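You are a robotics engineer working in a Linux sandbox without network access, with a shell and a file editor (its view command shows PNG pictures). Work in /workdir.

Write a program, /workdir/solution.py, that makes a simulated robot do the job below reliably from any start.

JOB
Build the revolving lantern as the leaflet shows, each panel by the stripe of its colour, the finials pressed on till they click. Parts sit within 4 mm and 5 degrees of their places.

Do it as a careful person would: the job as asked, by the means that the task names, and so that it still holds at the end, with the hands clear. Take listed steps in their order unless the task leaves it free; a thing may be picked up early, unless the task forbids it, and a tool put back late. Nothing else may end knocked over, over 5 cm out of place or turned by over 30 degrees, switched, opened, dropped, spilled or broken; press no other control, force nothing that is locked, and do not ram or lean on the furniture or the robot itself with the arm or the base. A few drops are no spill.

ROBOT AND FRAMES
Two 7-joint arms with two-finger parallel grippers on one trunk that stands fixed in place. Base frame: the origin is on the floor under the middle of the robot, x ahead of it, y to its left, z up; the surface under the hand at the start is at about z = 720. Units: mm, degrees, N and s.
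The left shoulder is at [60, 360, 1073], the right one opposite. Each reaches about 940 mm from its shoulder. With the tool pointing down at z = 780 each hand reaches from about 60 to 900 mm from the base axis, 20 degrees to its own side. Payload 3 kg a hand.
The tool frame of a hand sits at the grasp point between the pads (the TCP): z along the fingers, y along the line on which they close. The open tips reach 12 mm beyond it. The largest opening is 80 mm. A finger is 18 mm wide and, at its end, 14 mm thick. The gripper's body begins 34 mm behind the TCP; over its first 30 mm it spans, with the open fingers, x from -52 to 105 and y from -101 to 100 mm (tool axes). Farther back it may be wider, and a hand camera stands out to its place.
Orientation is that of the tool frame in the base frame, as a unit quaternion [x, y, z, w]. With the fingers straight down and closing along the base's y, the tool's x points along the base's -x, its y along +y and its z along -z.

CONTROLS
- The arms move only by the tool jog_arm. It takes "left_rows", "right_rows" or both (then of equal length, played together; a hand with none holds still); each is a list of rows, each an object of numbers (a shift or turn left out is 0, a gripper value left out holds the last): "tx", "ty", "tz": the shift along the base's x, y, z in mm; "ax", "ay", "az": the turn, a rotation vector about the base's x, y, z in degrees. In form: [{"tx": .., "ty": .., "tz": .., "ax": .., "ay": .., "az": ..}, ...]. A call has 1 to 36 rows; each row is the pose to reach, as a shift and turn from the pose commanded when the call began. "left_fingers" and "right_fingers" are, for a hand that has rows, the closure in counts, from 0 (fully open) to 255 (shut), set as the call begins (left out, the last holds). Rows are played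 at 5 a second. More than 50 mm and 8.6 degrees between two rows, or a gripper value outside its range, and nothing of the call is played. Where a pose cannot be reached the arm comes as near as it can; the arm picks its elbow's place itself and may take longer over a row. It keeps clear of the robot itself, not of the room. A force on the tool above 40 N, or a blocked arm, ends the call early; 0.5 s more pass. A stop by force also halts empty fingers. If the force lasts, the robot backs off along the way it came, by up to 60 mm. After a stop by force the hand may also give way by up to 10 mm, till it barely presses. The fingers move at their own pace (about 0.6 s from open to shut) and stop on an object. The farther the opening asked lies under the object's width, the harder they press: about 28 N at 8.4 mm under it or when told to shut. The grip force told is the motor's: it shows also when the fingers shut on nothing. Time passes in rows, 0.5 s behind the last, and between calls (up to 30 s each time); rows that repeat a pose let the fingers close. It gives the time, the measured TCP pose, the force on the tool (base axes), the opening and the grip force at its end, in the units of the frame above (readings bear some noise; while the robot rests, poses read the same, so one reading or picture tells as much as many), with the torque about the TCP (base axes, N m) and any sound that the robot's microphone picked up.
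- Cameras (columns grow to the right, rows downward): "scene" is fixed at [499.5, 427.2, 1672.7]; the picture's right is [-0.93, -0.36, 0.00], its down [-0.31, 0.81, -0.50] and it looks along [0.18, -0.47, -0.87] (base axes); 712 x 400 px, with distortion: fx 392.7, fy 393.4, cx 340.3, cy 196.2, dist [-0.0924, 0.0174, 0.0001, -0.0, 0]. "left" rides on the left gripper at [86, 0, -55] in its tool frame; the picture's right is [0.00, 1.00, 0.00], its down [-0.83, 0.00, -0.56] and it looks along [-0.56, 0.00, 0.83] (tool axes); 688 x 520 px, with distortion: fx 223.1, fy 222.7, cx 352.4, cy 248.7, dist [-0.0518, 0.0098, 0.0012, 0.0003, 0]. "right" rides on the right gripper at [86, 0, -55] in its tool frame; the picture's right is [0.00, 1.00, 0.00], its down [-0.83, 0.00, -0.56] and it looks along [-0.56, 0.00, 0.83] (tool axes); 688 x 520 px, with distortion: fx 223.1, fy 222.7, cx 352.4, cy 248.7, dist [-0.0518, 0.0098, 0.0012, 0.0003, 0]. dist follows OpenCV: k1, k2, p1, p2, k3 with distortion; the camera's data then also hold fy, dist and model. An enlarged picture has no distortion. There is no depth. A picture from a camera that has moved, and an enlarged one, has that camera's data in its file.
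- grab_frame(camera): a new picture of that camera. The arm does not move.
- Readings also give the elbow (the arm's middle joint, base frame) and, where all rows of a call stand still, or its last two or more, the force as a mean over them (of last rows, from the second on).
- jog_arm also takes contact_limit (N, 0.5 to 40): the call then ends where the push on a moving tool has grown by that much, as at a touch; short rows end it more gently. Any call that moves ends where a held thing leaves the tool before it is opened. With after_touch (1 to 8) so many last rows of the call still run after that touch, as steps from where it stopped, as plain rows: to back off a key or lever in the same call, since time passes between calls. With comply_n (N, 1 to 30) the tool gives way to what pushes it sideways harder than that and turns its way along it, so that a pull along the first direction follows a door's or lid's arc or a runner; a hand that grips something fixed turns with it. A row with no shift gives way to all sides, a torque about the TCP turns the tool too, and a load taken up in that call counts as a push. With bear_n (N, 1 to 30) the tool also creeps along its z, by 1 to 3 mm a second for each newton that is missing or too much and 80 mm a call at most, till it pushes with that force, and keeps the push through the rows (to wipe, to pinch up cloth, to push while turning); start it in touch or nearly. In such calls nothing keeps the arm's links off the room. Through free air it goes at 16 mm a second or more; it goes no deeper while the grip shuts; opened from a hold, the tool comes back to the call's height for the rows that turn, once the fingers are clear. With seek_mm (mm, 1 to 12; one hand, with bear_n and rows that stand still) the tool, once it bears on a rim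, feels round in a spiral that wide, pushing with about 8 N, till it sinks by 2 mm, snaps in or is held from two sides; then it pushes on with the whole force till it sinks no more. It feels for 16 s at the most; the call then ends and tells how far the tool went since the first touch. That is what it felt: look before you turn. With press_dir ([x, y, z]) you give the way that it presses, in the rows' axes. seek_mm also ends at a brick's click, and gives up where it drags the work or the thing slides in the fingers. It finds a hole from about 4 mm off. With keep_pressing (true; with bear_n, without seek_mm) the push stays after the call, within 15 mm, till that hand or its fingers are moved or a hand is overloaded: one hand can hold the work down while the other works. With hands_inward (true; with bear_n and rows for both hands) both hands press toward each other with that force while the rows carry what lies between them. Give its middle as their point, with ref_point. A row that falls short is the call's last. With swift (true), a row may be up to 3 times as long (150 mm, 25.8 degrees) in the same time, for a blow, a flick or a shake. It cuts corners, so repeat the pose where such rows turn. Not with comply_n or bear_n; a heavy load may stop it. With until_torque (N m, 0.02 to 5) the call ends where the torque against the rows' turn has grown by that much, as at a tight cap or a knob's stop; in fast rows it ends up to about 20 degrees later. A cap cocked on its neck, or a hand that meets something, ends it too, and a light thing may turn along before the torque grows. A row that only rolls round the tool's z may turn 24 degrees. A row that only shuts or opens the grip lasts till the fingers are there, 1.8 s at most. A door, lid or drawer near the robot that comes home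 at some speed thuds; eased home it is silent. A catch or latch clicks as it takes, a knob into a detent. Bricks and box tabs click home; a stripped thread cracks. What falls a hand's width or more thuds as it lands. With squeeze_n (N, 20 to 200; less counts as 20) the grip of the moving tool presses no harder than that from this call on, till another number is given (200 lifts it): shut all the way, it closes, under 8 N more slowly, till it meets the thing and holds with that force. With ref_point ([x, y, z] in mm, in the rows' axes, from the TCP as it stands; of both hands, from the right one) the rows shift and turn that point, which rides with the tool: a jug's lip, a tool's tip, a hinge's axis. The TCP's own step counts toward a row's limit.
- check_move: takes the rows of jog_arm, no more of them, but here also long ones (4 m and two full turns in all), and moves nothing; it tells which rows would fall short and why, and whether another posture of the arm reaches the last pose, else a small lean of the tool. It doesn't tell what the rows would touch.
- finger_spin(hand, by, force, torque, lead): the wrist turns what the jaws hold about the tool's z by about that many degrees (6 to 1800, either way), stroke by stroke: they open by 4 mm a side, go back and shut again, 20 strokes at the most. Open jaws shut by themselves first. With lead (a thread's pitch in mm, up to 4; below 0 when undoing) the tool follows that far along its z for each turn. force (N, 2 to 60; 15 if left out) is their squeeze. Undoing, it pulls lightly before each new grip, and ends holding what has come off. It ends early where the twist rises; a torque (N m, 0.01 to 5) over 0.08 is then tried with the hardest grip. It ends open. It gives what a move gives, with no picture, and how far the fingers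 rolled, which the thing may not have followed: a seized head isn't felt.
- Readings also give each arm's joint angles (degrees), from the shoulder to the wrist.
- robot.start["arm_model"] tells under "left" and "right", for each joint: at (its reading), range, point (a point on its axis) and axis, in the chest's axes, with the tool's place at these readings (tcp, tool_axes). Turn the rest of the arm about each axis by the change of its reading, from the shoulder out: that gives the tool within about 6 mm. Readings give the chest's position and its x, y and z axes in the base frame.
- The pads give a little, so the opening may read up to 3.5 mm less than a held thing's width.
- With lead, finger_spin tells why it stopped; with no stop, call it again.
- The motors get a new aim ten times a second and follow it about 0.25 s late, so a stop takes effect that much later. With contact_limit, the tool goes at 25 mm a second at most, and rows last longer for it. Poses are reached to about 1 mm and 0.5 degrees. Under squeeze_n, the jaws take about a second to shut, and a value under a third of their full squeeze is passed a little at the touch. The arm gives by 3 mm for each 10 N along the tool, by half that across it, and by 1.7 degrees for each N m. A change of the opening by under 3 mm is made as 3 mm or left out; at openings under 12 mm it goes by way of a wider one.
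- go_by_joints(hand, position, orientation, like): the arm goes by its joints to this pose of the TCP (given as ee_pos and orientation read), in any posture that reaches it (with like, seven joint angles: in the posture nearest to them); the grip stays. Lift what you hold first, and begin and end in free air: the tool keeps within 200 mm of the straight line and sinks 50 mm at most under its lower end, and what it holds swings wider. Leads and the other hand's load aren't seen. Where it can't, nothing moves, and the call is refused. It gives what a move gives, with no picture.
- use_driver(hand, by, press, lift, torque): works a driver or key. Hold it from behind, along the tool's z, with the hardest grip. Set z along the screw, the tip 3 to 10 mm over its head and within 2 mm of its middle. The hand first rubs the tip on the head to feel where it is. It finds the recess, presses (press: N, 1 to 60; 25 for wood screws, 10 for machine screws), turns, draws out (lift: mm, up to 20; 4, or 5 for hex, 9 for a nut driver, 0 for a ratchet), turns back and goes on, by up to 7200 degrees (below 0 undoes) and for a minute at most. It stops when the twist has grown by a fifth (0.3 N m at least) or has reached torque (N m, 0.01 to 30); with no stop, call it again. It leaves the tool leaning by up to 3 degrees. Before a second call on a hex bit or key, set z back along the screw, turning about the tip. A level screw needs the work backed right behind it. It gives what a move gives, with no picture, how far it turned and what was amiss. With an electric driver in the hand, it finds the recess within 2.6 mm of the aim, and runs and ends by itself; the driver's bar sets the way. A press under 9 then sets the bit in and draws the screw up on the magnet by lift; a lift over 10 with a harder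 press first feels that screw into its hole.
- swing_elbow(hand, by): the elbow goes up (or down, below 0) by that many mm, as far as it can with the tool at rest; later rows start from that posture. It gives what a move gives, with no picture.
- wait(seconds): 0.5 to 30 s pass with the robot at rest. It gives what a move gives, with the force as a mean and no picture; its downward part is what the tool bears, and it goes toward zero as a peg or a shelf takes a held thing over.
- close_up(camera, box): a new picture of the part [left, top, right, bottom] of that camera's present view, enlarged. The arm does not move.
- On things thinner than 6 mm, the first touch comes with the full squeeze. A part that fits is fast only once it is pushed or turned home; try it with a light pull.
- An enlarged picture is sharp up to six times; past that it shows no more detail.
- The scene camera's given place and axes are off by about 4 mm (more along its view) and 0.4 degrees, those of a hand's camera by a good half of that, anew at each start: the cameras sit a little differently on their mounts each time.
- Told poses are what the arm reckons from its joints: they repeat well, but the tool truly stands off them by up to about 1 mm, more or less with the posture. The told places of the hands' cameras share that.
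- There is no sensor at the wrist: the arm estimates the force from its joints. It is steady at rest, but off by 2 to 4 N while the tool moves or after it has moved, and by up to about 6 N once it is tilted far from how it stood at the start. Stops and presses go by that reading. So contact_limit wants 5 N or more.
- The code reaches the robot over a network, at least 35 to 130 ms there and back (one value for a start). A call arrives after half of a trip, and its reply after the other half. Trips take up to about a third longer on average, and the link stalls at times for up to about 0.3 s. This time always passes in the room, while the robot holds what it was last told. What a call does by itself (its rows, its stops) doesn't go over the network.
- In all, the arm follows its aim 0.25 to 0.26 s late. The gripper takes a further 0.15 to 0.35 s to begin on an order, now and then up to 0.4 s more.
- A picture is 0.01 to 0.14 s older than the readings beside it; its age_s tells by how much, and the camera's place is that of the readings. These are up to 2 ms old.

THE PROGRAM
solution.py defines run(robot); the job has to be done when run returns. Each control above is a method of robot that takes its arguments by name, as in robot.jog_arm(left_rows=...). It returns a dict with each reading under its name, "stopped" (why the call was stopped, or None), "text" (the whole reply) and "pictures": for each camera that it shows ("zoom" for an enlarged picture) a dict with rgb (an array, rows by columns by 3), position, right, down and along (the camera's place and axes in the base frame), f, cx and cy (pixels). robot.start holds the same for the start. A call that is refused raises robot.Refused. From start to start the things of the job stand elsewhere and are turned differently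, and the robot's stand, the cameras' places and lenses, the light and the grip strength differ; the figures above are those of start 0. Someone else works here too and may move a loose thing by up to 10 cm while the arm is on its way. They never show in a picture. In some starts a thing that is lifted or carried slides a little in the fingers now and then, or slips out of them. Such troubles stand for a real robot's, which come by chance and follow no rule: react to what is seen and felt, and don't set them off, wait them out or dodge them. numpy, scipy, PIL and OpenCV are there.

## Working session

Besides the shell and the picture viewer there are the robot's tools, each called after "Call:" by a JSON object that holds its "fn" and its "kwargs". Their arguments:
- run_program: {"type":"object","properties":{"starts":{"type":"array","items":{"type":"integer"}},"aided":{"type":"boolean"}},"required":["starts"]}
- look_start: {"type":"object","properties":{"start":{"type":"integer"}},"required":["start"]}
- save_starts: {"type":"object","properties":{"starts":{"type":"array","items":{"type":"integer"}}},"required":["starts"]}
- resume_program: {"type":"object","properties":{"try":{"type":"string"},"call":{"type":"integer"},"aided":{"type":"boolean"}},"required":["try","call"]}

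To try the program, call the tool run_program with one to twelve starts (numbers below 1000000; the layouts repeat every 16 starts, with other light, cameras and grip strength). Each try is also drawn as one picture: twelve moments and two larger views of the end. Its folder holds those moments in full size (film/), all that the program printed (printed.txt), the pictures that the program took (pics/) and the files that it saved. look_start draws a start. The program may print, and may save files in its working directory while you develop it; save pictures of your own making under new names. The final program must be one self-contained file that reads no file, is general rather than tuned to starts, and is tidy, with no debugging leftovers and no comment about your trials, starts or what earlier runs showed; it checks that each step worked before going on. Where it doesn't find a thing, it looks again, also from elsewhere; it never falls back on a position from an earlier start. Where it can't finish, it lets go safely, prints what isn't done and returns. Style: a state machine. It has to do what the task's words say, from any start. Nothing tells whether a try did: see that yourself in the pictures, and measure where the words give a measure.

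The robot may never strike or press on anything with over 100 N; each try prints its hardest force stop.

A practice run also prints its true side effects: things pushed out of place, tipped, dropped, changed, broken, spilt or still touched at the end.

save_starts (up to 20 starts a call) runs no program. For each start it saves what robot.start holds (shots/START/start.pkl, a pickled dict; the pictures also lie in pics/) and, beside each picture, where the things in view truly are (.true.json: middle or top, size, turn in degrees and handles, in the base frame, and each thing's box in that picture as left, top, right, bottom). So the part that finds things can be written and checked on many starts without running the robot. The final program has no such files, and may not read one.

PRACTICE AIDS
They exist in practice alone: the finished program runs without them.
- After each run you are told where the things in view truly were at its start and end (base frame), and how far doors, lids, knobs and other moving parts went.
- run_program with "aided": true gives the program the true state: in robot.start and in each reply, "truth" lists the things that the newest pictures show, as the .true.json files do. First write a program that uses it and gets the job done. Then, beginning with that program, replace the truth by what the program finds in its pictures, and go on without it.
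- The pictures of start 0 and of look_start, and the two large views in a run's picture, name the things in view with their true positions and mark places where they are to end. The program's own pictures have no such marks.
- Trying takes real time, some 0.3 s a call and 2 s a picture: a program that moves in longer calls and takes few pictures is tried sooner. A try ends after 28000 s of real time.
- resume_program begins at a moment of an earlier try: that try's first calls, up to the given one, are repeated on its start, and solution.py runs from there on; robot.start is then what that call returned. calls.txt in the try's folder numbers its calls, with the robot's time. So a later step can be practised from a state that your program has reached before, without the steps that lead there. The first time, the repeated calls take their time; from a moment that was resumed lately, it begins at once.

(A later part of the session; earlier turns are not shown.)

Call:
{"fn": "run_program", "kwargs": {"starts": [72,73,74,75,76,77,78,79,80,81,82,83]}}

```text
start 72: the program ran to its end; ended at 989 s after 588 calls; force stops 0; side effects: none; picture: runs/028_start72/film.png
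truly, at the start (base frame, mm): lantern post middle [665.0, 320.0, 811.0], turned -90.0 degrees; red lantern panel middle [832.0, -255.0, 791.0], turned -90.0 degrees; lantern post middle [665.0, 270.0, 811.0], turned -90.0 degrees; yellow lantern panel middle [767.0, -255.0, 791.0], turned -90.0 degrees; lantern post middle [665.0, 220.0, 811.0], turned -90.0 degrees; red lantern panel middle [767.0, -392.0, 791.0], turned -90.0 degrees; lantern post middle [665.0, 170.0, 811.0], turned -90.0 degrees; yellow lantern panel middle [832.0, -392.0, 791.0], turned -90.0 degrees; battery tea light middle [893.0, -170.0, 749.0], turned 147.0 degrees; battery tea light middle [592.0, -330.0, 737.0], turned -40.0 degrees; lantern spindle middle [665.0, 370.0, 791.0], turned -90.0 degrees; carp carousel middle [692.0, -198.0, 766.0], turned 61.0 degrees; lantern crown middle [810.0, 240.0, 744.0], turned -90.0 degrees; gilt finial middle [687.0, 43.0, 741.0], turned 126.0 degrees; gilt finial middle [660.0, -18.0, 741.0], turned 165.0 degrees; gilt finial middle [660.0, -60.0, 744.0], turned -90.0 degrees
truly, at the end (base frame, mm): lantern post middle [750.0, -86.0, 819.0], turned -90.0 degrees; red lantern panel middle [750.0, -28.0, 819.0], turned 90.0 degrees; lantern post middle [866.0, 29.0, 819.0], turned 0.0 degrees; yellow lantern panel middle [807.0, -85.0, 819.0], turned -180.0 degrees; lantern post middle [750.0, 29.0, 819.0], turned 0.0 degrees; red lantern panel middle [865.0, -29.0, 819.0], turned -90.0 degrees; lantern post middle [866.0, -86.0, 819.0], turned -180.0 degrees; yellow lantern panel middle [807.0, 28.0, 819.0], turned 0.0 degrees; battery tea light middle [808.0, -58.0, 771.0], turned 97.0 degrees; battery tea light middle [808.0, 2.0,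 771.0], turned -12.0 degrees; lantern spindle middle [808.0, -29.0, 798.0], turned -75.0 degrees; carp carousel middle [808.0, -28.0, 838.0], turned 80.0 degrees; lantern crown middle [808.0, -29.0, 884.0], turned -90.0 degrees; gilt finial middle [750.0, 29.0, 901.0], turned 5.0 degrees; gilt finial middle [866.0, 29.0, 901.0], turned -152.0 degrees; gilt finial middle [866.0, -86.0, 901.0], turned -121.0 degrees
The lantern is built.

start 73: the program ran to its end; ended at 1010 s after 630 calls; force stops 1, the hardest at 40 N; side effects: none; picture: runs/028_start73/film.png
truly, at the start (base frame, mm): lantern post middle [665.0, 220.0, 811.0], turned -90.0 degrees; red lantern panel middle [832.0, -355.0, 791.0], turned -90.0 degrees; lantern post middle [665.0, 170.0, 811.0], turned -90.0 degrees; yellow lantern panel middle [767.0, -355.0, 791.0], turned -90.0 degrees; lantern post middle [665.0, 120.0, 811.0], turned -90.0 degrees; red lantern panel middle [767.0, -492.0, 791.0], turned -90.0 degrees; lantern post middle [665.0, 70.0, 811.0], turned -90.0 degrees; yellow lantern panel middle [832.0, -492.0, 791.0], turned -90.0 degrees; battery tea light middle [898.0, -261.0, 749.0], turned 175.0 degrees; battery tea light middle [588.0, -349.0, 737.0], turned 75.0 degrees; lantern spindle middle [665.0, 270.0, 791.0], turned -90.0 degrees; carp carousel middle [905.0, -477.0, 766.0], turned 30.0 degrees; lantern crown middle [810.0, 140.0, 744.0], turned -90.0 degrees; gilt finial middle [660.0, -40.0, 744.0], turned -90.0 degrees; gilt finial middle [660.0, -100.0, 744.0], turned -90.0 degrees; gilt finial middle [701.0, -129.0, 741.0], turned 115.0 degrees
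truly, at the end (base frame, mm): lantern post middle [751.0, -189.0, 819.0], turned -90.0 degrees; red lantern panel middle [866.0, -132.0, 819.0], turned -90.0 degrees; lantern post middle [751.0, -73.0, 819.0], turned 0.0 degrees; yellow lantern panel middle [808.0, -74.0, 819.0], turned 180.0 degrees; lantern post middle [867.0, -74.0, 819.0], turned 180.0 degrees; red lantern panel middle [751.0, -131.0, 819.0], turned 90.0 degrees; lantern post middle [867.0, -189.0, 819.0], turned 180.0 degrees; yellow lantern panel middle [808.0, -188.0, 819.0], turned 180.0 degrees; battery tea light middle [809.0, -161.0, 771.0], turned -170.0 degrees; battery tea light middle [809.0, -101.0, 771.0], turned 95.0 degrees; lantern spindle middle [809.0, -132.0, 798.0], turned -91.0 degrees; carp carousel middle [808.0, -132.0, 838.0], turned 64.0 degrees; lantern crown middle [809.0, -132.0, 884.0], turned -90.0 degrees; gilt finial middle [867.0, -189.0, 901.0], turned -89.0 degrees; gilt finial middle [867.0, -74.0, 901.0], turned -89.0 degrees; gilt finial middle [751.0, -73.0, 901.0], turned -162.0 degrees
Trouble: the fingers met something on the way to a tea light.
Trouble: the fingers met something on the way to a tea light.
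The lantern is built.

start 74: the program ran to its end; ended at 876 s after 530 calls; force stops 0; side effects: none; picture: runs/028_start74/film.png
truly, at the start (base frame, mm): lantern post middle [615.0, 170.0, 811.0], turned -90.0 degrees; red lantern panel middle [782.0, -405.0, 791.0], turned -90.0 degrees; lantern post middle [615.0, 120.0, 811.0], turned -90.0 degrees; yellow lantern panel middle [717.0, -405.0, 791.0], turned -90.0 degrees; lantern post middle [615.0, 70.0, 811.0], turned -90.0 degrees; red lantern panel middle [717.0, -542.0, 791.0], turned -90.0 degrees; lantern post middle [615.0, 20.0, 811.0], turned -90.0 degrees; yellow lantern panel middle [782.0, -542.0, 791.0], turned -90.0 degrees; battery tea light middle [547.0, -294.0, 743.0], turned 32.0 degrees; battery tea light middle [547.0, -460.0, 743.0], turned 32.0 degrees; lantern spindle middle [615.0, 220.0, 791.0], turned -90.0 degrees; carp carousel middle [585.0, -540.0, 766.0], turned -141.0 degrees; lantern crown middle [760.0, 90.0, 744.0], turned -90.0 degrees; gilt finial middle [626.0, -98.0, 741.0], turned 173.0 degrees; gilt finial middle [612.0, -168.0, 741.0], turned -135.0 degrees; gilt finial middle [618.0, -214.0, 741.0], turned 146.0 degrees
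truly, at the end (base frame, mm): lantern post middle [702.0, -122.0, 819.0], turned -179.0 degrees; red lantern panel middle [703.0, -180.0, 819.0], turned 90.0 degrees; lantern post middle [818.0, -238.0, 819.0], turned 180.0 degrees; yellow lantern panel middle [761.0, -123.0, 819.0], turned 0.0 degrees; lantern post middle [702.0, -238.0, 819.0], turned -91.0 degrees; red lantern panel middle [818.0, -180.0, 819.0], turned -90.0 degrees; lantern post middle [818.0, -122.0, 819.0], turned -180.0 degrees; yellow lantern panel middle [760.0, -238.0, 819.0], turned 0.0 degrees; battery tea light middle [760.0, -211.0, 771.0], turned 27.0 degrees; lantern spindle middle [760.0, -180.0, 798.0], turned -57.0 degrees; carp carousel middle [759.0, -179.0, 838.0], turned -114.0 degrees; lantern crown middle [759.0, -180.0, 884.0], turned 180.0 degrees; gilt finial middle [702.0, -238.0, 901.0], turned 177.0 degrees; gilt finial middle [818.0, -122.0, 901.0], turned 174.0 degrees; gilt finial middle [702.0, -122.0, 901.0], turned 116.0 degrees; gilt finial middle [818.0, -238.0, 901.0], turned -111.0 degrees
The lantern is built.

start 75: the program ran to its end; ended at 946 s after 552 calls; force stops 0; side effects: none; picture: runs/028_start75/film.png
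truly, at the start (base frame, mm): lantern post middle [615.0, 270.0, 811.0], turned -90.0 degrees; red lantern panel middle [782.0, -305.0, 791.0], turned -90.0 degrees; lantern post middle [615.0, 220.0, 811.0], turned -90.0 degrees; yellow lantern panel middle [717.0, -305.0, 791.0], turned -90.0 degrees; lantern post middle [615.0, 170.0, 811.0], turned -90.0 degrees; red lantern panel middle [717.0, -442.0, 791.0], turned -90.0 degrees; lantern post middle [615.0, 120.0, 811.0], turned -90.0 degrees; yellow lantern panel middle [782.0, -442.0, 791.0], turned -90.0 degrees; battery tea light middle [546.0, -45.0, 743.0], turned 79.0 degrees; battery tea light middle [697.0, -202.0, 749.0], turned -70.0 degrees; lantern spindle middle [615.0, 320.0, 791.0], turned -90.0 degrees; carp carousel middle [656.0, -532.0, 760.0], turned 51.0 degrees; lantern crown middle [760.0, 190.0, 744.0], turned -90.0 degrees; gilt finial middle [649.0, -3.0, 741.0], turned 162.0 degrees; gilt finial middle [610.0, -50.0, 744.0], turned -90.0 degrees; gilt finial middle [642.0, -64.0, 741.0], turned 87.0 degrees
truly, at the end (base frame, mm): lantern post middle [702.0, -138.0, 819.0], turned -90.0 degrees; red lantern panel middle [702.0, -79.0, 819.0], turned -90.0 degrees; lantern post middle [702.0, -22.0, 819.0], turned 0.0 degrees; yellow lantern panel middle [760.0, -22.0, 819.0], turned 180.0 degrees; lantern post middle [818.0, -138.0, 819.0], turned 180.0 degrees; red lantern panel middle [817.0, -80.0, 819.0], turned -90.0 degrees; lantern post middle [818.0, -22.0, 819.0], turned 180.0 degrees; yellow lantern panel middle [760.0, -138.0, 819.0], turned 0.0 degrees; battery tea light middle [759.0, -111.0, 771.0], turned -54.0 degrees; battery tea light middle [760.0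, -49.0, 771.0], turned 38.0 degrees; lantern spindle middle [760.0, -80.0, 798.0], turned -77.0 degrees; carp carousel middle [759.0, -80.0, 838.0], turned 84.0 degrees; lantern crown middle [759.0, -80.0, 884.0], turned -90.0 degrees; gilt finial middle [701.0, -138.0, 901.0], turned 169.0 degrees; gilt finial middle [818.0, -138.0, 901.0], turned -98.0 degrees; gilt finial middle [702.0, -22.0, 901.0], turned -149.0 degrees
Trouble: the tea light has turned in the fingers.
The lantern is built.

start 76: the program ran to its end; ended at 774 s after 449 calls; force stops 0; side effects: none; picture: runs/028_start76/film.png
truly, at the start (base frame, mm): lantern post middle [615.0, 170.0, 811.0], turned -90.0 degrees; red lantern panel middle [782.0, -405.0, 791.0], turned -90.0 degrees; lantern post middle [615.0, 120.0, 811.0], turned -90.0 degrees; yellow lantern panel middle [717.0, -405.0, 791.0], turned -90.0 degrees; lantern post middle [615.0, 70.0, 811.0], turned -90.0 degrees; red lantern panel middle [717.0, -542.0, 791.0], turned -90.0 degrees; lantern post middle [615.0, 20.0, 811.0], turned -90.0 degrees; yellow lantern panel middle [782.0, -542.0, 791.0], turned -90.0 degrees; battery tea light middle [562.0, -120.0, 749.0], turned 178.0 degrees; battery tea light middle [548.0, -239.0, 744.0], turned -28.0 degrees; lantern spindle middle [615.0, 220.0, 791.0], turned -90.0 degrees; carp carousel middle [838.0, -402.0, 766.0], turned -161.0 degrees; lantern crown middle [760.0, 90.0, 744.0], turned -90.0 degrees; gilt finial middle [637.0, -118.0, 741.0], turned -148.0 degrees; gilt finial middle [610.0, -150.0, 744.0], turned -90.0 degrees; gilt finial middle [649.0, -222.0, 741.0], turned 175.0 degrees
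truly, at the end (base frame, mm): lantern post middle [702.0, -122.0, 819.0], turned -90.0 degrees; red lantern panel middle [747.0, -263.0, 788.0], turned 6.0 degrees; lantern post middle [818.0, -238.0, 819.0], turned 179.0 degrees; yellow lantern panel middle [760.0, -122.0, 819.0], turned 0.0 degrees; lantern post middle [818.0, -122.0, 819.0], turned 179.0 degrees; red lantern panel middle [817.0, -180.0, 819.0], turned -90.0 degrees; lantern post middle [702.0, -238.0, 819.0], turned -90.0 degrees; yellow lantern panel middle [760.0, -237.0, 819.0], turned 0.0 degrees; battery tea light middle [759.0, -150.0, 771.0], turned 173.0 degrees; battery tea light middle [759.0, -211.0, 771.0], turned -171.0 degrees; lantern spindle middle [760.0, -180.0, 798.0], turned -56.0 degrees; carp carousel middle [760.0, -180.0, 838.0], turned -114.0 degrees; lantern crown middle [760.0, 90.0, 744.0], turned -90.0 degrees; gilt finial middle [576.0, -312.0, 744.0], turned -106.0 degrees; gilt finial middle [610.0, -150.0, 744.0], turned -90.0 degrees; gilt finial middle [686.0, 218.0, 744.0], turned 32.0 degrees
Trouble: a carousel has slipped out of the fingers.
Trouble: a red panel has slipped out of the fingers.
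Trouble: no red panel can be brought to its place.
Trouble: no red panel can be brought to its place.
Trouble: no red panel can be brought to its place.
Not in place: red panel, crown, finial, finial, finial, finial.

start 77: the program ran to its end; ended at 951 s after 556 calls; force stops 0; side effects: none; picture: runs/028_start77/film.png
truly, at the start (base frame, mm): lantern post middle [665.0, 270.0, 811.0], turned -90.0 degrees; red lantern panel middle [832.0, -305.0, 791.0], turned -90.0 degrees; lantern post middle [665.0, 220.0, 811.0], turned -90.0 degrees; yellow lantern panel middle [767.0, -305.0, 791.0], turned -90.0 degrees; lantern post middle [665.0, 170.0, 811.0], turned -90.0 degrees; red lantern panel middle [767.0, -442.0, 791.0], turned -90.0 degrees; lantern post middle [665.0, 120.0, 811.0], turned -90.0 degrees; yellow lantern panel middle [832.0, -442.0, 791.0], turned -90.0 degrees; battery tea light middle [617.0, -514.0, 743.0], turned -23.0 degrees; battery tea light middle [591.0, -291.0, 742.0], turned -6.0 degrees; lantern spindle middle [665.0, 320.0, 791.0], turned -90.0 degrees; carp carousel middle [708.0, -426.0, 766.0], turned 14.0 degrees; lantern crown middle [810.0, 190.0, 744.0], turned -90.0 degrees; gilt finial middle [661.0, -11.0, 741.0], turned -101.0 degrees; gilt finial middle [684.0, -47.0, 741.0], turned -163.0 degrees; gilt finial middle [660.0, -110.0, 744.0], turned -90.0 degrees
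truly, at the end (base frame, mm): lantern post middle [751.0, -138.0, 819.0], turned -90.0 degrees; red lantern panel middle [751.0, -81.0, 819.0], turned -90.0 degrees; lantern post middle [751.0, -23.0, 819.0], turned 0.0 degrees; yellow lantern panel middle [808.0, -24.0, 819.0], turned 180.0 degrees; lantern post middle [866.0, -139.0, 819.0], turned 180.0 degrees; red lantern panel middle [866.0, -81.0, 819.0], turned -90.0 degrees; lantern post middle [867.0, -24.0, 819.0], turned 180.0 degrees; yellow lantern panel middle [808.0, -138.0, 819.0], turned 0.0 degrees; battery tea light middle [808.0, -111.0, 771.0], turned 6.0 degrees; lantern spindle middle [808.0, -81.0, 798.0], turned -71.0 degrees; carp carousel middle [808.0, -82.0, 838.0], turned 42.0 degrees; lantern crown middle [808.0, -81.0, 884.0], turned -90.0 degrees; gilt finial middle [751.0, -23.0, 901.0], turned -168.0 degrees; gilt finial middle [866.0, -139.0, 901.0], turned 162.0 degrees; gilt finial middle [867.0, -24.0, 901.0], turned -89.0 degrees; gilt finial middle [751.0, -138.0, 901.0], turned 165.0 degrees
The lantern is built.

start 78: the program ran to its end; ended at 980 s after 572 calls; force stops 0; side effects: none; picture: runs/028_start78/film.png
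truly, at the start (base frame, mm): lantern post middle [665.0, 170.0, 811.0], turned -90.0 degrees; red lantern panel middle [832.0, -405.0, 791.0], turned -90.0 degrees; lantern post middle [665.0, 120.0, 811.0], turned -90.0 degrees; yellow lantern panel middle [767.0, -405.0, 791.0], turned -90.0 degrees; lantern post middle [665.0, 70.0, 811.0], turned -90.0 degrees; red lantern panel middle [767.0, -542.0, 791.0], turned -90.0 degrees; lantern post middle [665.0, 20.0, 811.0], turned -90.0 degrees; yellow lantern panel middle [832.0, -542.0, 791.0], turned -90.0 degrees; battery tea light middle [718.0, -402.0, 749.0], turned 44.0 degrees; battery tea light middle [693.0, -625.0, 737.0], turned -16.0 degrees; lantern spindle middle [665.0, 220.0, 791.0], turned -90.0 degrees; carp carousel middle [590.0, -440.0, 761.0], turned -172.0 degrees; lantern crown middle [810.0, 90.0, 744.0], turned -90.0 degrees; gilt finial middle [661.0, -85.0, 741.0], turned -128.0 degrees; gilt finial middle [707.0, -135.0, 741.0], turned -65.0 degrees; gilt finial middle [694.0, -259.0, 741.0], turned -104.0 degrees
truly, at the end (base frame, mm): lantern post middle [752.0, -238.0, 819.0], turned -90.0 degrees; red lantern panel middle [751.0, -180.0, 819.0], turned 90.0 degrees; lantern post middle [868.0, -238.0, 819.0], turned -180.0 degrees; yellow lantern panel middle [809.0, -123.0, 819.0], turned 0.0 degrees; lantern post middle [752.0, -123.0, 819.0], turned -180.0 degrees; red lantern panel middle [867.0, -180.0, 819.0], turned -90.0 degrees; lantern post middle [868.0, -122.0, 819.0], turned 180.0 degrees; yellow lantern panel middle [809.0, -237.0, 819.0], turned 0.0 degrees; battery tea light middle [809.0, -210.0, 771.0], turned 63.0 degrees; battery tea light middle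 [809.0, -150.0, 771.0], turned 106.0 degrees; lantern spindle middle [810.0, -180.0, 798.0], turned -120.0 degrees; carp carousel middle [809.0, -180.0, 838.0], turned -150.0 degrees; lantern crown middle [810.0, -180.0, 884.0], turned -90.0 degrees; gilt finial middle [752.0, -123.0, 901.0], turned -169.0 degrees; gilt finial middle [752.0, -238.0, 901.0], turned 91.0 degrees; gilt finial middle [868.0, -238.0, 901.0], turned 170.0 degrees
The lantern is built.

start 79: the program ran to its end; ended at 989 s after 586 calls; force stops 0; side effects: none; picture: runs/028_start79/film.png
truly, at the start (base frame, mm): lantern post middle [665.0, 270.0, 811.0], turned -90.0 degrees; red lantern panel middle [832.0, -305.0, 791.0], turned -90.0 degrees; lantern post middle [665.0, 220.0, 811.0], turned -90.0 degrees; yellow lantern panel middle [767.0, -305.0, 791.0], turned -90.0 degrees; lantern post middle [665.0, 170.0, 811.0], turned -90.0 degrees; red lantern panel middle [767.0, -442.0, 791.0], turned -90.0 degrees; lantern post middle [665.0, 120.0, 811.0], turned -90.0 degrees; yellow lantern panel middle [832.0, -442.0, 791.0], turned -90.0 degrees; battery tea light middle [638.0, -217.0, 749.0], turned -88.0 degrees; battery tea light middle [850.0, -533.0, 737.0], turned -2.0 degrees; lantern spindle middle [665.0, 320.0, 791.0], turned -90.0 degrees; carp carousel middle [701.0, -536.0, 754.0], turned 130.0 degrees; lantern crown middle [810.0, 190.0, 744.0], turned -90.0 degrees; gilt finial middle [699.0, 17.0, 741.0], turned -137.0 degrees; gilt finial middle [658.0, -2.0, 741.0], turned 172.0 degrees; gilt finial middle [660.0, -110.0, 744.0], turned -90.0 degrees
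truly, at the end (base frame, mm): lantern post middle [752.0, -22.0, 819.0], turned -90.0 degrees; red lantern panel middle [752.0, -79.0, 819.0], turned -90.0 degrees; lantern post middle [867.0, -137.0, 819.0], turned -180.0 degrees; yellow lantern panel middle [809.0, -22.0, 819.0], turned -180.0 degrees; lantern post middle [867.0, -22.0, 819.0], turned -180.0 degrees; red lantern panel middle [867.0, -79.0, 819.0], turned -90.0 degrees; lantern post middle [752.0, -137.0, 819.0], turned -90.0 degrees; yellow lantern panel middle [809.0, -136.0, 819.0], turned 0.0 degrees; battery tea light middle [809.0, -49.0, 771.0], turned -84.0 degrees; battery tea light middle [809.0, -109.0, 771.0], turned 37.0 degrees; lantern spindle middle [809.0, -79.0, 798.0], turned -76.0 degrees; carp carousel middle [809.0, -79.0, 838.0], turned 170.0 degrees; lantern crown middle [810.0, -79.0, 884.0], turned -90.0 degrees; gilt finial middle [752.0, -137.0, 901.0], turned -94.0 degrees; gilt finial middle [752.0, -22.0, 901.0], turned 142.0 degrees; gilt finial middle [867.0, -22.0, 901.0], turned -96.0 degrees
Trouble: a post has slipped out of the fingers.
The lantern is built.

start 80: the program ran to its end; ended at 1225 s after 611 calls; force stops 0; side effects: none; picture: runs/028_start80/film.png
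truly, at the start (base frame, mm): lantern post middle [615.0, 270.0, 811.0], turned -90.0 degrees; red lantern panel middle [782.0, -305.0, 791.0], turned -90.0 degrees; lantern post middle [615.0, 220.0, 811.0], turned -90.0 degrees; yellow lantern panel middle [717.0, -305.0, 791.0], turned -90.0 degrees; lantern post middle [615.0, 170.0, 811.0], turned -90.0 degrees; red lantern panel middle [717.0, -442.0, 791.0], turned -90.0 degrees; lantern post middle [615.0, 120.0, 811.0], turned -90.0 degrees; yellow lantern panel middle [782.0, -442.0, 791.0], turned -90.0 degrees; battery tea light middle [841.0, -489.0, 749.0], turned 145.0 degrees; battery tea light middle [825.0, -193.0, 749.0], turned 1.0 degrees; lantern spindle middle [615.0, 320.0, 791.0], turned -90.0 degrees; carp carousel middle [644.0, -349.0, 766.0], turned -46.0 degrees; lantern crown middle [760.0, 190.0, 744.0], turned -90.0 degrees; gilt finial middle [651.0, -37.0, 741.0], turned -137.0 degrees; gilt finial middle [648.0, -72.0, 741.0], turned 176.0 degrees; gilt finial middle [610.0, -110.0, 744.0], turned -90.0 degrees
truly, at the end (base frame, mm): lantern post middle [702.0, -22.0, 819.0], turned 1.0 degrees; red lantern panel middle [703.0, -80.0, 819.0], turned -90.0 degrees; lantern post middle [818.0, -138.0, 819.0], turned 179.0 degrees; yellow lantern panel middle [761.0, -22.0, 819.0], turned 180.0 degrees; lantern post middle [702.0, -138.0, 819.0], turned -91.0 degrees; red lantern panel middle [818.0, -79.0, 819.0], turned -90.0 degrees; lantern post middle [818.0, -22.0, 819.0], turned 179.0 degrees; yellow lantern panel middle [761.0, -137.0, 819.0], turned 0.0 degrees; battery tea light middle [760.0, -111.0, 771.0], turned 21.0 degrees; battery tea light middle [760.0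, -48.0, 771.0], turned 83.0 degrees; lantern spindle middle [760.0, -80.0, 798.0], turned -75.0 degrees; carp carousel middle [760.0, -79.0, 838.0], turned -31.0 degrees; lantern crown middle [759.0, -80.0, 884.0], turned -90.0 degrees; gilt finial middle [702.0, -138.0, 901.0], turned -165.0 degrees; gilt finial middle [818.0, -138.0, 901.0], turned 166.0 degrees; gilt finial middle [818.0, -22.0, 901.0], turned -97.0 degrees
Trouble: the fingers met something on the way to a finial.
Trouble: the fingers met something on the way to a finial.
The lantern is built.

start 81: the program ran to its end; ended at 917 s after 548 calls; force stops 0; side effects: none; picture: runs/028_start81/film.png
truly, at the start (base frame, mm): lantern post middle [665.0, 220.0, 811.0], turned -90.0 degrees; red lantern panel middle [832.0, -355.0, 791.0], turned -90.0 degrees; lantern post middle [665.0, 170.0, 811.0], turned -90.0 degrees; yellow lantern panel middle [767.0, -355.0, 791.0], turned -90.0 degrees; lantern post middle [665.0, 120.0, 811.0], turned -90.0 degrees; red lantern panel middle [767.0, -492.0, 791.0], turned -90.0 degrees; lantern post middle [665.0, 70.0, 811.0], turned -90.0 degrees; yellow lantern panel middle [832.0, -492.0, 791.0], turned -90.0 degrees; battery tea light middle [814.0, -265.0, 749.0], turned 46.0 degrees; battery tea light middle [595.0, -443.0, 743.0], turned 162.0 degrees; lantern spindle middle [665.0, 270.0, 791.0], turned -90.0 degrees; carp carousel middle [614.0, -295.0, 766.0], turned -5.0 degrees; lantern crown middle [810.0, 140.0, 744.0], turned -90.0 degrees; gilt finial middle [660.0, -40.0, 744.0], turned -90.0 degrees; gilt finial middle [665.0, -117.0, 741.0], turned 85.0 degrees; gilt finial middle [660.0, -160.0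, 744.0], turned -90.0 degrees
truly, at the end (base frame, mm): lantern post middle [751.0, -190.0, 819.0], turned -89.0 degrees; red lantern panel middle [750.0, -133.0, 819.0], turned -89.0 degrees; lantern post middle [749.0, -75.0, 819.0], turned 1.0 degrees; yellow lantern panel middle [807.0, -75.0, 819.0], turned -179.0 degrees; lantern post middle [866.0, -189.0, 819.0], turned -179.0 degrees; red lantern panel middle [866.0, -131.0, 819.0], turned -89.0 degrees; lantern post middle [865.0, -73.0, 819.0], turned -179.0 degrees; yellow lantern panel middle [808.0, -188.0, 819.0], turned 1.0 degrees; battery tea light middle [808.0, -161.0, 771.0], turned 170.0 degrees; battery tea light middle [807.0, -101.0, 771.0], turned -86.0 degrees; lantern spindle middle [808.0, -132.0, 798.0], turned -89.0 degrees; carp carousel middle [808.0, -132.0, 838.0], turned 11.0 degrees; lantern crown middle [808.0, -132.0, 884.0], turned -89.0 degrees; gilt finial middle [749.0, -75.0, 901.0], turned -81.0 degrees; gilt finial middle [751.0, -190.0, 901.0], turned 135.0 degrees; gilt finial middle [866.0, -189.0, 901.0], turned -26.0 degrees
The lantern is built.

start 82: the program ran to its end; ended at 996 s after 586 calls; force stops 0; side effects: none; picture: runs/028_start82/film.png
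truly, at the start (base frame, mm): lantern post middle [615.0, 370.0, 811.0], turned -90.0 degrees; red lantern panel middle [782.0, -205.0, 791.0], turned -90.0 degrees; lantern post middle [615.0, 320.0, 811.0], turned -90.0 degrees; yellow lantern panel middle [717.0, -205.0, 791.0], turned -90.0 degrees; lantern post middle [615.0, 270.0, 811.0], turned -90.0 degrees; red lantern panel middle [717.0, -342.0, 791.0], turned -90.0 degrees; lantern post middle [615.0, 220.0, 811.0], turned -90.0 degrees; yellow lantern panel middle [782.0, -342.0, 791.0], turned -90.0 degrees; battery tea light middle [611.0, -416.0, 743.0], turned 86.0 degrees; battery tea light middle [594.0, -292.0, 749.0], turned -70.0 degrees; lantern spindle middle [615.0, 420.0, 791.0], turned -90.0 degrees; carp carousel middle [635.0, -128.0, 766.0], turned -1.0 degrees; lantern crown middle [760.0, 290.0, 744.0], turned -90.0 degrees; gilt finial middle [637.0, 85.0, 741.0], turned 134.0 degrees; gilt finial middle [610.0, 50.0, 744.0], turned -90.0 degrees; gilt finial middle [653.0, 18.0, 741.0], turned 160.0 degrees
truly, at the end (base frame, mm): lantern post middle [701.0, -39.0, 819.0], turned -90.0 degrees; red lantern panel middle [702.0, 19.0, 819.0], turned -90.0 degrees; lantern post middle [701.0, 77.0, 819.0], turned 0.0 degrees; yellow lantern panel middle [760.0, 76.0, 819.0], turned -180.0 degrees; lantern post middle [817.0, -38.0, 819.0], turned -180.0 degrees; red lantern panel middle [817.0, 19.0, 819.0], turned -90.0 degrees; lantern post middle [817.0, 77.0, 819.0], turned -180.0 degrees; yellow lantern panel middle [759.0, -38.0, 819.0], turned -180.0 degrees; battery tea light middle [759.0, -11.0, 771.0], turned 168.0 degrees; battery tea light middle [759.0, 49.0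, 771.0], turned -50.0 degrees; lantern spindle middle [759.0, 19.0, 798.0], turned -73.0 degrees; carp carousel middle [759.0, 18.0, 838.0], turned 7.0 degrees; lantern crown middle [759.0, 20.0, 884.0], turned -180.0 degrees; gilt finial middle [701.0, 77.0, 901.0], turned -179.0 degrees; gilt finial middle [817.0, 77.0, 901.0], turned -86.0 degrees; gilt finial middle [702.0, -39.0, 901.0], turned -150.0 degrees
The lantern is built.

start 83: the program ran to its end; ended at 1192 s after 631 calls; force stops 0; side effects: none; picture: runs/028_start83/film.png
truly, at the start (base frame, mm): lantern post middle [665.0, 270.0, 811.0], turned -90.0 degrees; red lantern panel middle [832.0, -305.0, 791.0], turned -90.0 degrees; lantern post middle [665.0, 220.0, 811.0], turned -90.0 degrees; yellow lantern panel middle [767.0, -305.0, 791.0], turned -90.0 degrees; lantern post middle [665.0, 170.0, 811.0], turned -90.0 degrees; red lantern panel middle [767.0, -442.0, 791.0], turned -90.0 degrees; lantern post middle [665.0, 120.0, 811.0], turned -90.0 degrees; yellow lantern panel middle [832.0, -442.0, 791.0], turned -90.0 degrees; battery tea light middle [886.0, -260.0, 749.0], turned 8.0 degrees; battery tea light middle [915.0, -482.0, 749.0], turned -155.0 degrees; lantern spindle middle [665.0, 320.0, 791.0], turned -90.0 degrees; carp carousel middle [635.0, -457.0, 766.0], turned -55.0 degrees; lantern crown middle [810.0, 190.0, 744.0], turned -90.0 degrees; gilt finial middle [696.0, 24.0, 741.0], turned 133.0 degrees; gilt finial middle [690.0, -31.0, 741.0], turned -167.0 degrees; gilt finial middle [681.0, -120.0, 741.0], turned -166.0 degrees
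truly, at the end (base frame, mm): lantern post middle [751.0, -139.0, 819.0], turned -90.0 degrees; red lantern panel middle [866.0, -81.0, 819.0], turned -90.0 degrees; lantern post middle [751.0, -23.0, 819.0], turned 0.0 degrees; yellow lantern panel middle [808.0, -138.0, 819.0], turned -180.0 degrees; lantern post middle [867.0, -138.0, 819.0], turned -180.0 degrees; red lantern panel middle [751.0, -81.0, 819.0], turned 90.0 degrees; lantern post middle [867.0, -23.0, 819.0], turned -180.0 degrees; yellow lantern panel middle [808.0, -24.0, 819.0], turned -180.0 degrees; battery tea light middle [809.0, -111.0, 771.0], turned 120.0 degrees; lantern spindle middle [809.0, -81.0, 798.0], turned -76.0 degrees; carp carousel middle [809.0, -80.0, 838.0], turned -28.0 degrees; lantern crown middle [809.0, -81.0, 884.0], turned -91.0 degrees; gilt finial middle [751.0, -139.0, 901.0], turned 168.0 degrees; gilt finial middle [867.0, -138.0, 901.0], turned -164.0 degrees; gilt finial middle [751.0, -23.0, 901.0], turned -156.0 degrees; gilt finial middle [867.0, -23.0, 901.0], turned -179.0 degrees
The lantern is built.
```

```bash
cd /workdir; python dev/sum.py 028 | grep -v "push way\|push off\|task base\|task finial\|The lantern is built"
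```

```text
== 028_start72 end t=989 real=1756 cpu=149
     #64 aside finial [-190.2 -155.2 13.1] tilt 0 q 0.23 off [-8. 5.4 -2.2]
     #74 found finial [-188.6 -155.3 9.8] tilt 0 q 0.79
  #96 task tea light [-218.4 -300.5 4.2] tilt 1 right c1.7 to [-55.6 31.8 22.3] tilt 0
     #121 unblock
   #121 task red panel [ 22.1 -225.9 58.9] tilt 2 right c5.9 to [ -13.3 -175.9 0.9] tilt 12
     #144 found red panel [ -33.7 -174.9 56. ] tilt 17 q 0.71
     #153 found yellow panel [ -48.6 -226.1 58.9] tilt 5 q 0.74
   tasks 23 snaps 4 max off 1.4 turned 2.8 min q 0.54
== 028_start73 end t=1010 real=1798 cpu=131
     #33 confirm quality 0.01 moved [-0.4 -0. -0.7]
     #42 found finial [-167.6 -171.1 11.1] tilt 1 q 0.91
  #113 task tea light [ 88.4 -132.1 16.1] tilt 0 right c10.2 to [-41. -32.5 23.3] tilt 0
     #117 PRINT Trouble: the fingers met something on the way to a tea light.
     #126 found tea light [ 88.7 -130.4 15.6] tilt 0 q 0.85
  #134 task tea light [ 88.7 -130.4 15.6] tilt 0 right c13.2 to [-41. -32.5 23.3] tilt 0
     #137 PRINT Trouble: the fingers met something on the way to a tea light.
     #146 found tea light [ 88.7 -130.6 15.5] tilt 0 q 0.84
   #154 task tea light [ 88.7 -130.6 15.5] tilt 0 right c16.4 to [-41. -32.5 23.3] tilt 0
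      #176 jog_arm stopped=stopped in row 1 (right hand): the force on the tool passed its limit heard=None
  #179 task spindle [-144. 399.4 59.2] tilt 0 left c3.0 to [-41.1 -1.6 7.6] tilt 0
     #206 unblock
   #206 task yellow panel [ 21.7 -362.9 58.9] tilt 2 right c6.4 to [ -12.8 -412.7 1. ] tilt 12
     #227 found red panel [ -48.7 -362.2 58.6] tilt 5 q 0.77
     #236 found yellow panel [ -32.6 -413.6 56.6] tilt 18 q 0.80
  #424 task yellow panel [ -32.6 -413.6 56.6] tilt 18 right c2.8 to [-41.7 -59.3 28.1] tilt 0
     #427 confirm quality 0.39 moved [ 0.6 1.5 -0.1]
   tasks 25 snaps 4 max off 1.5 turned 3.2 min q 0.47
== 028_start74 end t=876 real=1620 cpu=113
  #293 task red panel [ -42.7 -362.5 59.2] tilt 2 right c4.5 to [58. -0.3 28.6] tilt 0
     #296 confirm quality 0.34 moved [-2.9 0.9 -0. ]
  #375 task red panel [ 22.5 -225.5 58.8] tilt 2 right c2.3 to [-58.2 -0.7 27.5] tilt 0
     #378 confirm quality 0.42 moved [-1.2 0.1 -0.9]
     #483 confirm quality 0.83 moved [-3.1 -0.4 -0.1]
   tasks 21 snaps 4 max off 2.5 turned 3.4 min q 0.62
== 028_start75 end t=946 real=1771 cpu=158
  #52 task tea light [ -62.7 -122.1 16.5] tilt 0 right c2.7 to [ 0.2 30.8 22.2] tilt 1
     #67 gauge q 0.42 fq 0.75 own [-0.6 -0.4 0.9 -0.2 -1.9 0. ] whole [ 0.2 0.1 0. -0.1] slid 0.00
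     #74 gauge q 0.59 fq 0.70 own [ -1.6 1. -15.8 -5. 15. 2.4] whole [-0.1 0. -0.2 0. ] slid 0.00
     #74 PRINT Trouble: the tea light has turned in the fingers.
     #82 aside tea light [ -63.6 -123.1 16.6] tilt 0 q 0.35 off [ 0.1 -5.5 -16.2]
     #92 found tea light [ -62.2 -121.6 14.8] tilt 0 q 0.85
  #397 task red panel [ 22.3 -225.7 59.8] tilt 1 right c2.2 to [-57.6 -0.6 28.3] tilt 0
     #400 confirm quality 0.38 moved [ 0.7 0.5 -0.9]
   tasks 20 snaps 4 max off 1.8 turned 2.5 min q 0.42
== 028_start76 end t=774 real=1370 cpu=131
  #109 task tea light [-212.5 -59.5 11.6] tilt 42 right c3.3 to [ 0.2 -30.9 22.7] tilt 0
     #120 gauge q 0.38 fq 0.70 own [-0.4 0. -1.2 -0.6 -2.8 -0. ] whole [-0.2 0. 0.2 0.1] slid 0.00
  #162 task carousel [ 78.5 -221.9 33.5] tilt 1 right c2.9 to [ 0.4 -0.3 72.2] tilt 0
      #169 jog_arm stopped=stopped in row 4 (right hand): the held thing left the tool; the comma heard=None
     #169 PRINT Trouble: a carousel has slipped out of the fingers.
     #178 found carousel [ 71.8 -173.8 32. ] tilt 1 q 0.80
  #403 task red panel [ 22.4 -225.3 59.1] tilt 1 right c2.3 to [-57.6 0.3 28. ] tilt 0
      #410 jog_arm stopped=stopped in row 18 (right hand): the held thing left the tool; the comm heard=None
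     #410 PRINT Trouble: a red panel has slipped out of the fingers.
     #421 found red panel [-11.5 -82.5 56.3] tilt 18 q 0.89
     #430 unblock
     #430 PRINT Trouble: no red panel can be brought to its place.
     #439 found red panel [-11.1 -83.7 56.7] tilt 19 q 0.90
     #439 unblock
     #439 PRINT Trouble: no red panel can be brought to its place.
     #448 found red panel [-11. -83.7 56.4] tilt 19 q 0.91
     #448 unblock
     #448 PRINT Trouble: no red panel can be brought to its place.
     #449 PRINT Not in place: red panel, crown, finial, finial, finial, finial.
   tasks 17 snaps 0 max off 2.6 turned 3.1 min q 0.38
== 028_start77 end t=951 real=1701 cpu=121
   tasks 22 snaps 4 max off 3.1 turned 3.3 min q 0.45
== 028_start78 end t=980 real=1674 cpu=146
  #128 task tea light [ -91.6 -222.2 16.4] tilt 0 right c3.9 to [-44. -30.9 22.3] tilt 0
     #139 gauge q 0.39 fq 0.74 own [ 0.6 0. -0.6 -0.3 0.4 0.1] whole [ 0.2 0. -0.5 0.1] slid 0.00
     #143 gauge q 0.40 fq 0.73 own [ 0.2 -0.2 -0.5 2.2 -1.4 -0.6] whole [-0.1 -0.4 0.1 -0.1] slid 0.00
  #345 task yellow panel [ -42.8 -224.3 58.2] tilt 2 right c1.6 to [-44.3 57.3 27.5] tilt 0
     #349 confirm quality 0.44 moved [ 0.5 0.2 -0.3]
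   tasks 23 snaps 4 max off 1.9 turned 3.4 min q 0.39
== 028_start79 end t=989 real=1782 cpu=157
  #89 task tea light [-173. -137.1 16.3] tilt 0 right c1.7 to [-41.3 31.1 22.1] tilt 0
     #99 gauge q 0.40 fq 0.73 own [ 0.7 1.5 -3.3 0.4 1. -0. ] whole [-0.4 0.2 0.3 0. ] slid 0.00
     #103 gauge q 0.41 fq 0.70 own [-0.4 -0.3 1. -1.2 -1.4 0.2] whole [-0.3 0.1 -0.1 0. ] slid 0.00
   #114 task tea light [ 38.7 -447.8 14.2] tilt 1 right c17.6 to [-42.1 -30.8 22.6] tilt 1
     #117 confirm quality 0.81 moved [ 0.1 -6.4 -9.2]
   #117 task tea light [ 38.8 -454.3 5. ] tilt 0 right c17.9 to [-42.1 -30.8 22.6] tilt 1
  #224 task post [-145.6 200.9 78.8] tilt 0 right c1.5 to [ 17.6 -58.4 6.1] tilt 0
      #231 jog_arm stopped=stopped in row 8 (right hand): the held thing left the tool; the comma heard=thud
     #231 PRINT Trouble: a post has slipped out of the fingers.
     #243 found post [-93.3 144.6 77.7] tilt 0 q 0.77
   tasks 25 snaps 4 max off 1.7 turned 1.4 min q 0.40
== 028_start80 end t=1225 real=2243 cpu=360
     #53 PRINT Trouble: the fingers met something on the way to a finial.
     #64 found finial [-111.3 43.4 8.7] tilt 85 q 0.69
     #76 confirm quality 0.83 moved [3.8 0.8 0.2]
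     #79 PRINT Trouble: the fingers met something on the way to a finial.
     #89 found finial [-108.7 44.7 8.4] tilt 83 q 0.69
     #101 confirm quality 0.79 moved [ 1.5 -3.9 0.5]
  #147 task tea light [ 64.8 -114. 15.5] tilt 0 right c4.8 to [ 0. 30.5 22.6] tilt 1
     #162 gauge q 0.43 fq 0.70 own [-0.6 -0.3 1. -0.3 -1.7 -0. ] whole [ 0.1 -0.1 0.1 -0. ] slid 0.00
  #173 task tea light [ 81.2 -412.2 8.4] tilt 0 right c12.5 to [ -0.5 -33.4 20.9] tilt 1
     #176 confirm quality 0.18 moved [2. 3.6 1.2]
     #185 found tea light [ 81.5 -407.6 15.3] tilt 1 q 0.81
  #211 task spindle [-144.3 399.8 59.9] tilt 0 left c1.7 to [-0.4 -2.5 7. ] tilt 1
     #234 lower left [ 0.2 -0. 2.7]
  #401 task yellow panel [ -43.1 -224.7 59.5] tilt 1 right c2.1 to [ 0.9 59.1 28. ] tilt 0
     #404 confirm quality 0.37 moved [ 0.4 -0.4 -1. ]
  #456 task red panel [ 20.9 -225. 59. ] tilt 2 right c2.2 to [-59.2 -1.8 27.5] tilt 0
     #459 confirm quality 0.28 moved [ 2.9 -0.7 -0.8]
   tasks 28 snaps 4 max off 2.0 turned 3.0 min q 0.43
== 028_start81 end t=917 real=1585 cpu=105
  #115 task tea light [ 4.9 -135.5 16. ] tilt 0 right c5.1 to [-40. -33.4 22.4] tilt 0
     #132 gauge q 0.42 fq 0.78 own [ 0.8 -0.4 0.2 0.5 -0.2 -0.1] whole [-0.1 0. -0.3 -0. ] slid 0.00
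   tasks 22 snaps 4 max off 1.3 turned 3.0 min q 0.42
== 028_start82 end t=996 real=1831 cpu=154
     #66 confirm quality 0.83 moved [ 3.2 -0.1 2. ]
     #81 confirm quality 0.33 moved [-0.6 1.6 0.4]
     #93 found finial [-182.5 -11.8 6.5] tilt 88 q 0.87
  #168 task spindle [-145.3 399.8 57.9] tilt 1 left c1.8 to [-29.2 0.1 7.7] tilt 0
     #171 confirm quality 0.82 moved [-1.1 3.2 1. ]
  #388 task yellow panel [ 21.7 -362.7 58. ] tilt 2 right c1.7 to [-28.8 -58.1 29. ] tilt 0
     #391 confirm quality 0.44 moved [0. 1. 0.3]
     #399 gauge q 0.75 fq 0.75 own [-0.1 -0.1 -5.5 0.4 0.1 0.3] whole [ 0.6 -0.4 -0.6 0.2] slid -0.53
   tasks 25 snaps 4 max off 2.1 turned 3.8 min q 0.52
== 028_start83 end t=1192 real=2079 cpu=267
     #101 unblock
   #101 task yellow panel [ 21.6 -363.2 59.2] tilt 2 right c5.3 to [ -13. -412.8 0.8] tilt 12
     #121 found red panel [ -49.6 -362.3 58.4] tilt 5 q 0.81
     #130 found yellow panel [ -32.6 -435.4 53.8] tilt 23 q 0.78
   #130 task tea light [ 105. -403. 15.9] tilt 0 right c16.0 to [-40.4 29.8 22.1] tilt 0
     #155 unblock
   #155 task red panel [ 22. -225.5 59. ] tilt 2 right c5.3 to [ -13.2 -175.3 0.8] tilt 12
     #178 found red panel [ -33.5 -176.6 56.1] tilt 18 q 0.82
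     #187 found yellow panel [ -49.6 -225.2 58.3] tilt 5 q 0.78
   #376 task red panel [ -33.5 -176.6 56.1] tilt 18 right c14.3 to [17.5 -1.1 38.1] tilt 0
  #461 task red panel [ -49.6 -362.3 58.4] tilt 5 right c2.2 to [-98.3 -1.2 27.7] tilt 0
     #464 confirm quality 0.43 moved [ 0. -0.2 -0. ]
   tasks 25 snaps 4 max off 1.2 turned 3.7 min q 0.50
```

```bash
cd /workdir; ls; wc -l src/*.py; ls dev; ls -d */ | head -80
```

```text
a.png
a.txt
b.png
dev
fin.pkl
ls_truth.py
m0.jpg
m0.png
m1.png
pics
runs
shots
solution.py
src
start0
state.pkl
   206 src/a_geometry.py
   156 src/b_arm.py
   317 src/c_parts.py
   356 src/d_vision.py
   343 src/e_motion.py
   330 src/f_scene.py
   279 src/g_plan.py
   166 src/h_skills.py
   516 src/i_job.py
  2669 total
build.py
cal0.py
cal1.py
calls.py
col1.py
collect1.py
collect2.py
collect3.py
droptest.py
e1.py
e2.py
e3.py
e4.py
e5.py
ed.py
f1.py
g1.py
g2.py
g3.py
grab.py
hooks.py
k1.py
lib0.py
m1.py
m2.py
m3.py
meas.py
mont.py
mount0.npy
off.py
ortho.py
p1.py
p2.py
p3.py
p4.py
p5.py
p6.py
p7.py
paneldrop.py
r1.py
r2.py
replay.py
resume.py
s1.py
s2.py
s3.py
showD.py
state.py
sum.py
v1.py
v2.py
v3.py
w1.py
w2.py
why.py
y1.py
dev/
pics/
runs/
shots/
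src/
start0/
```

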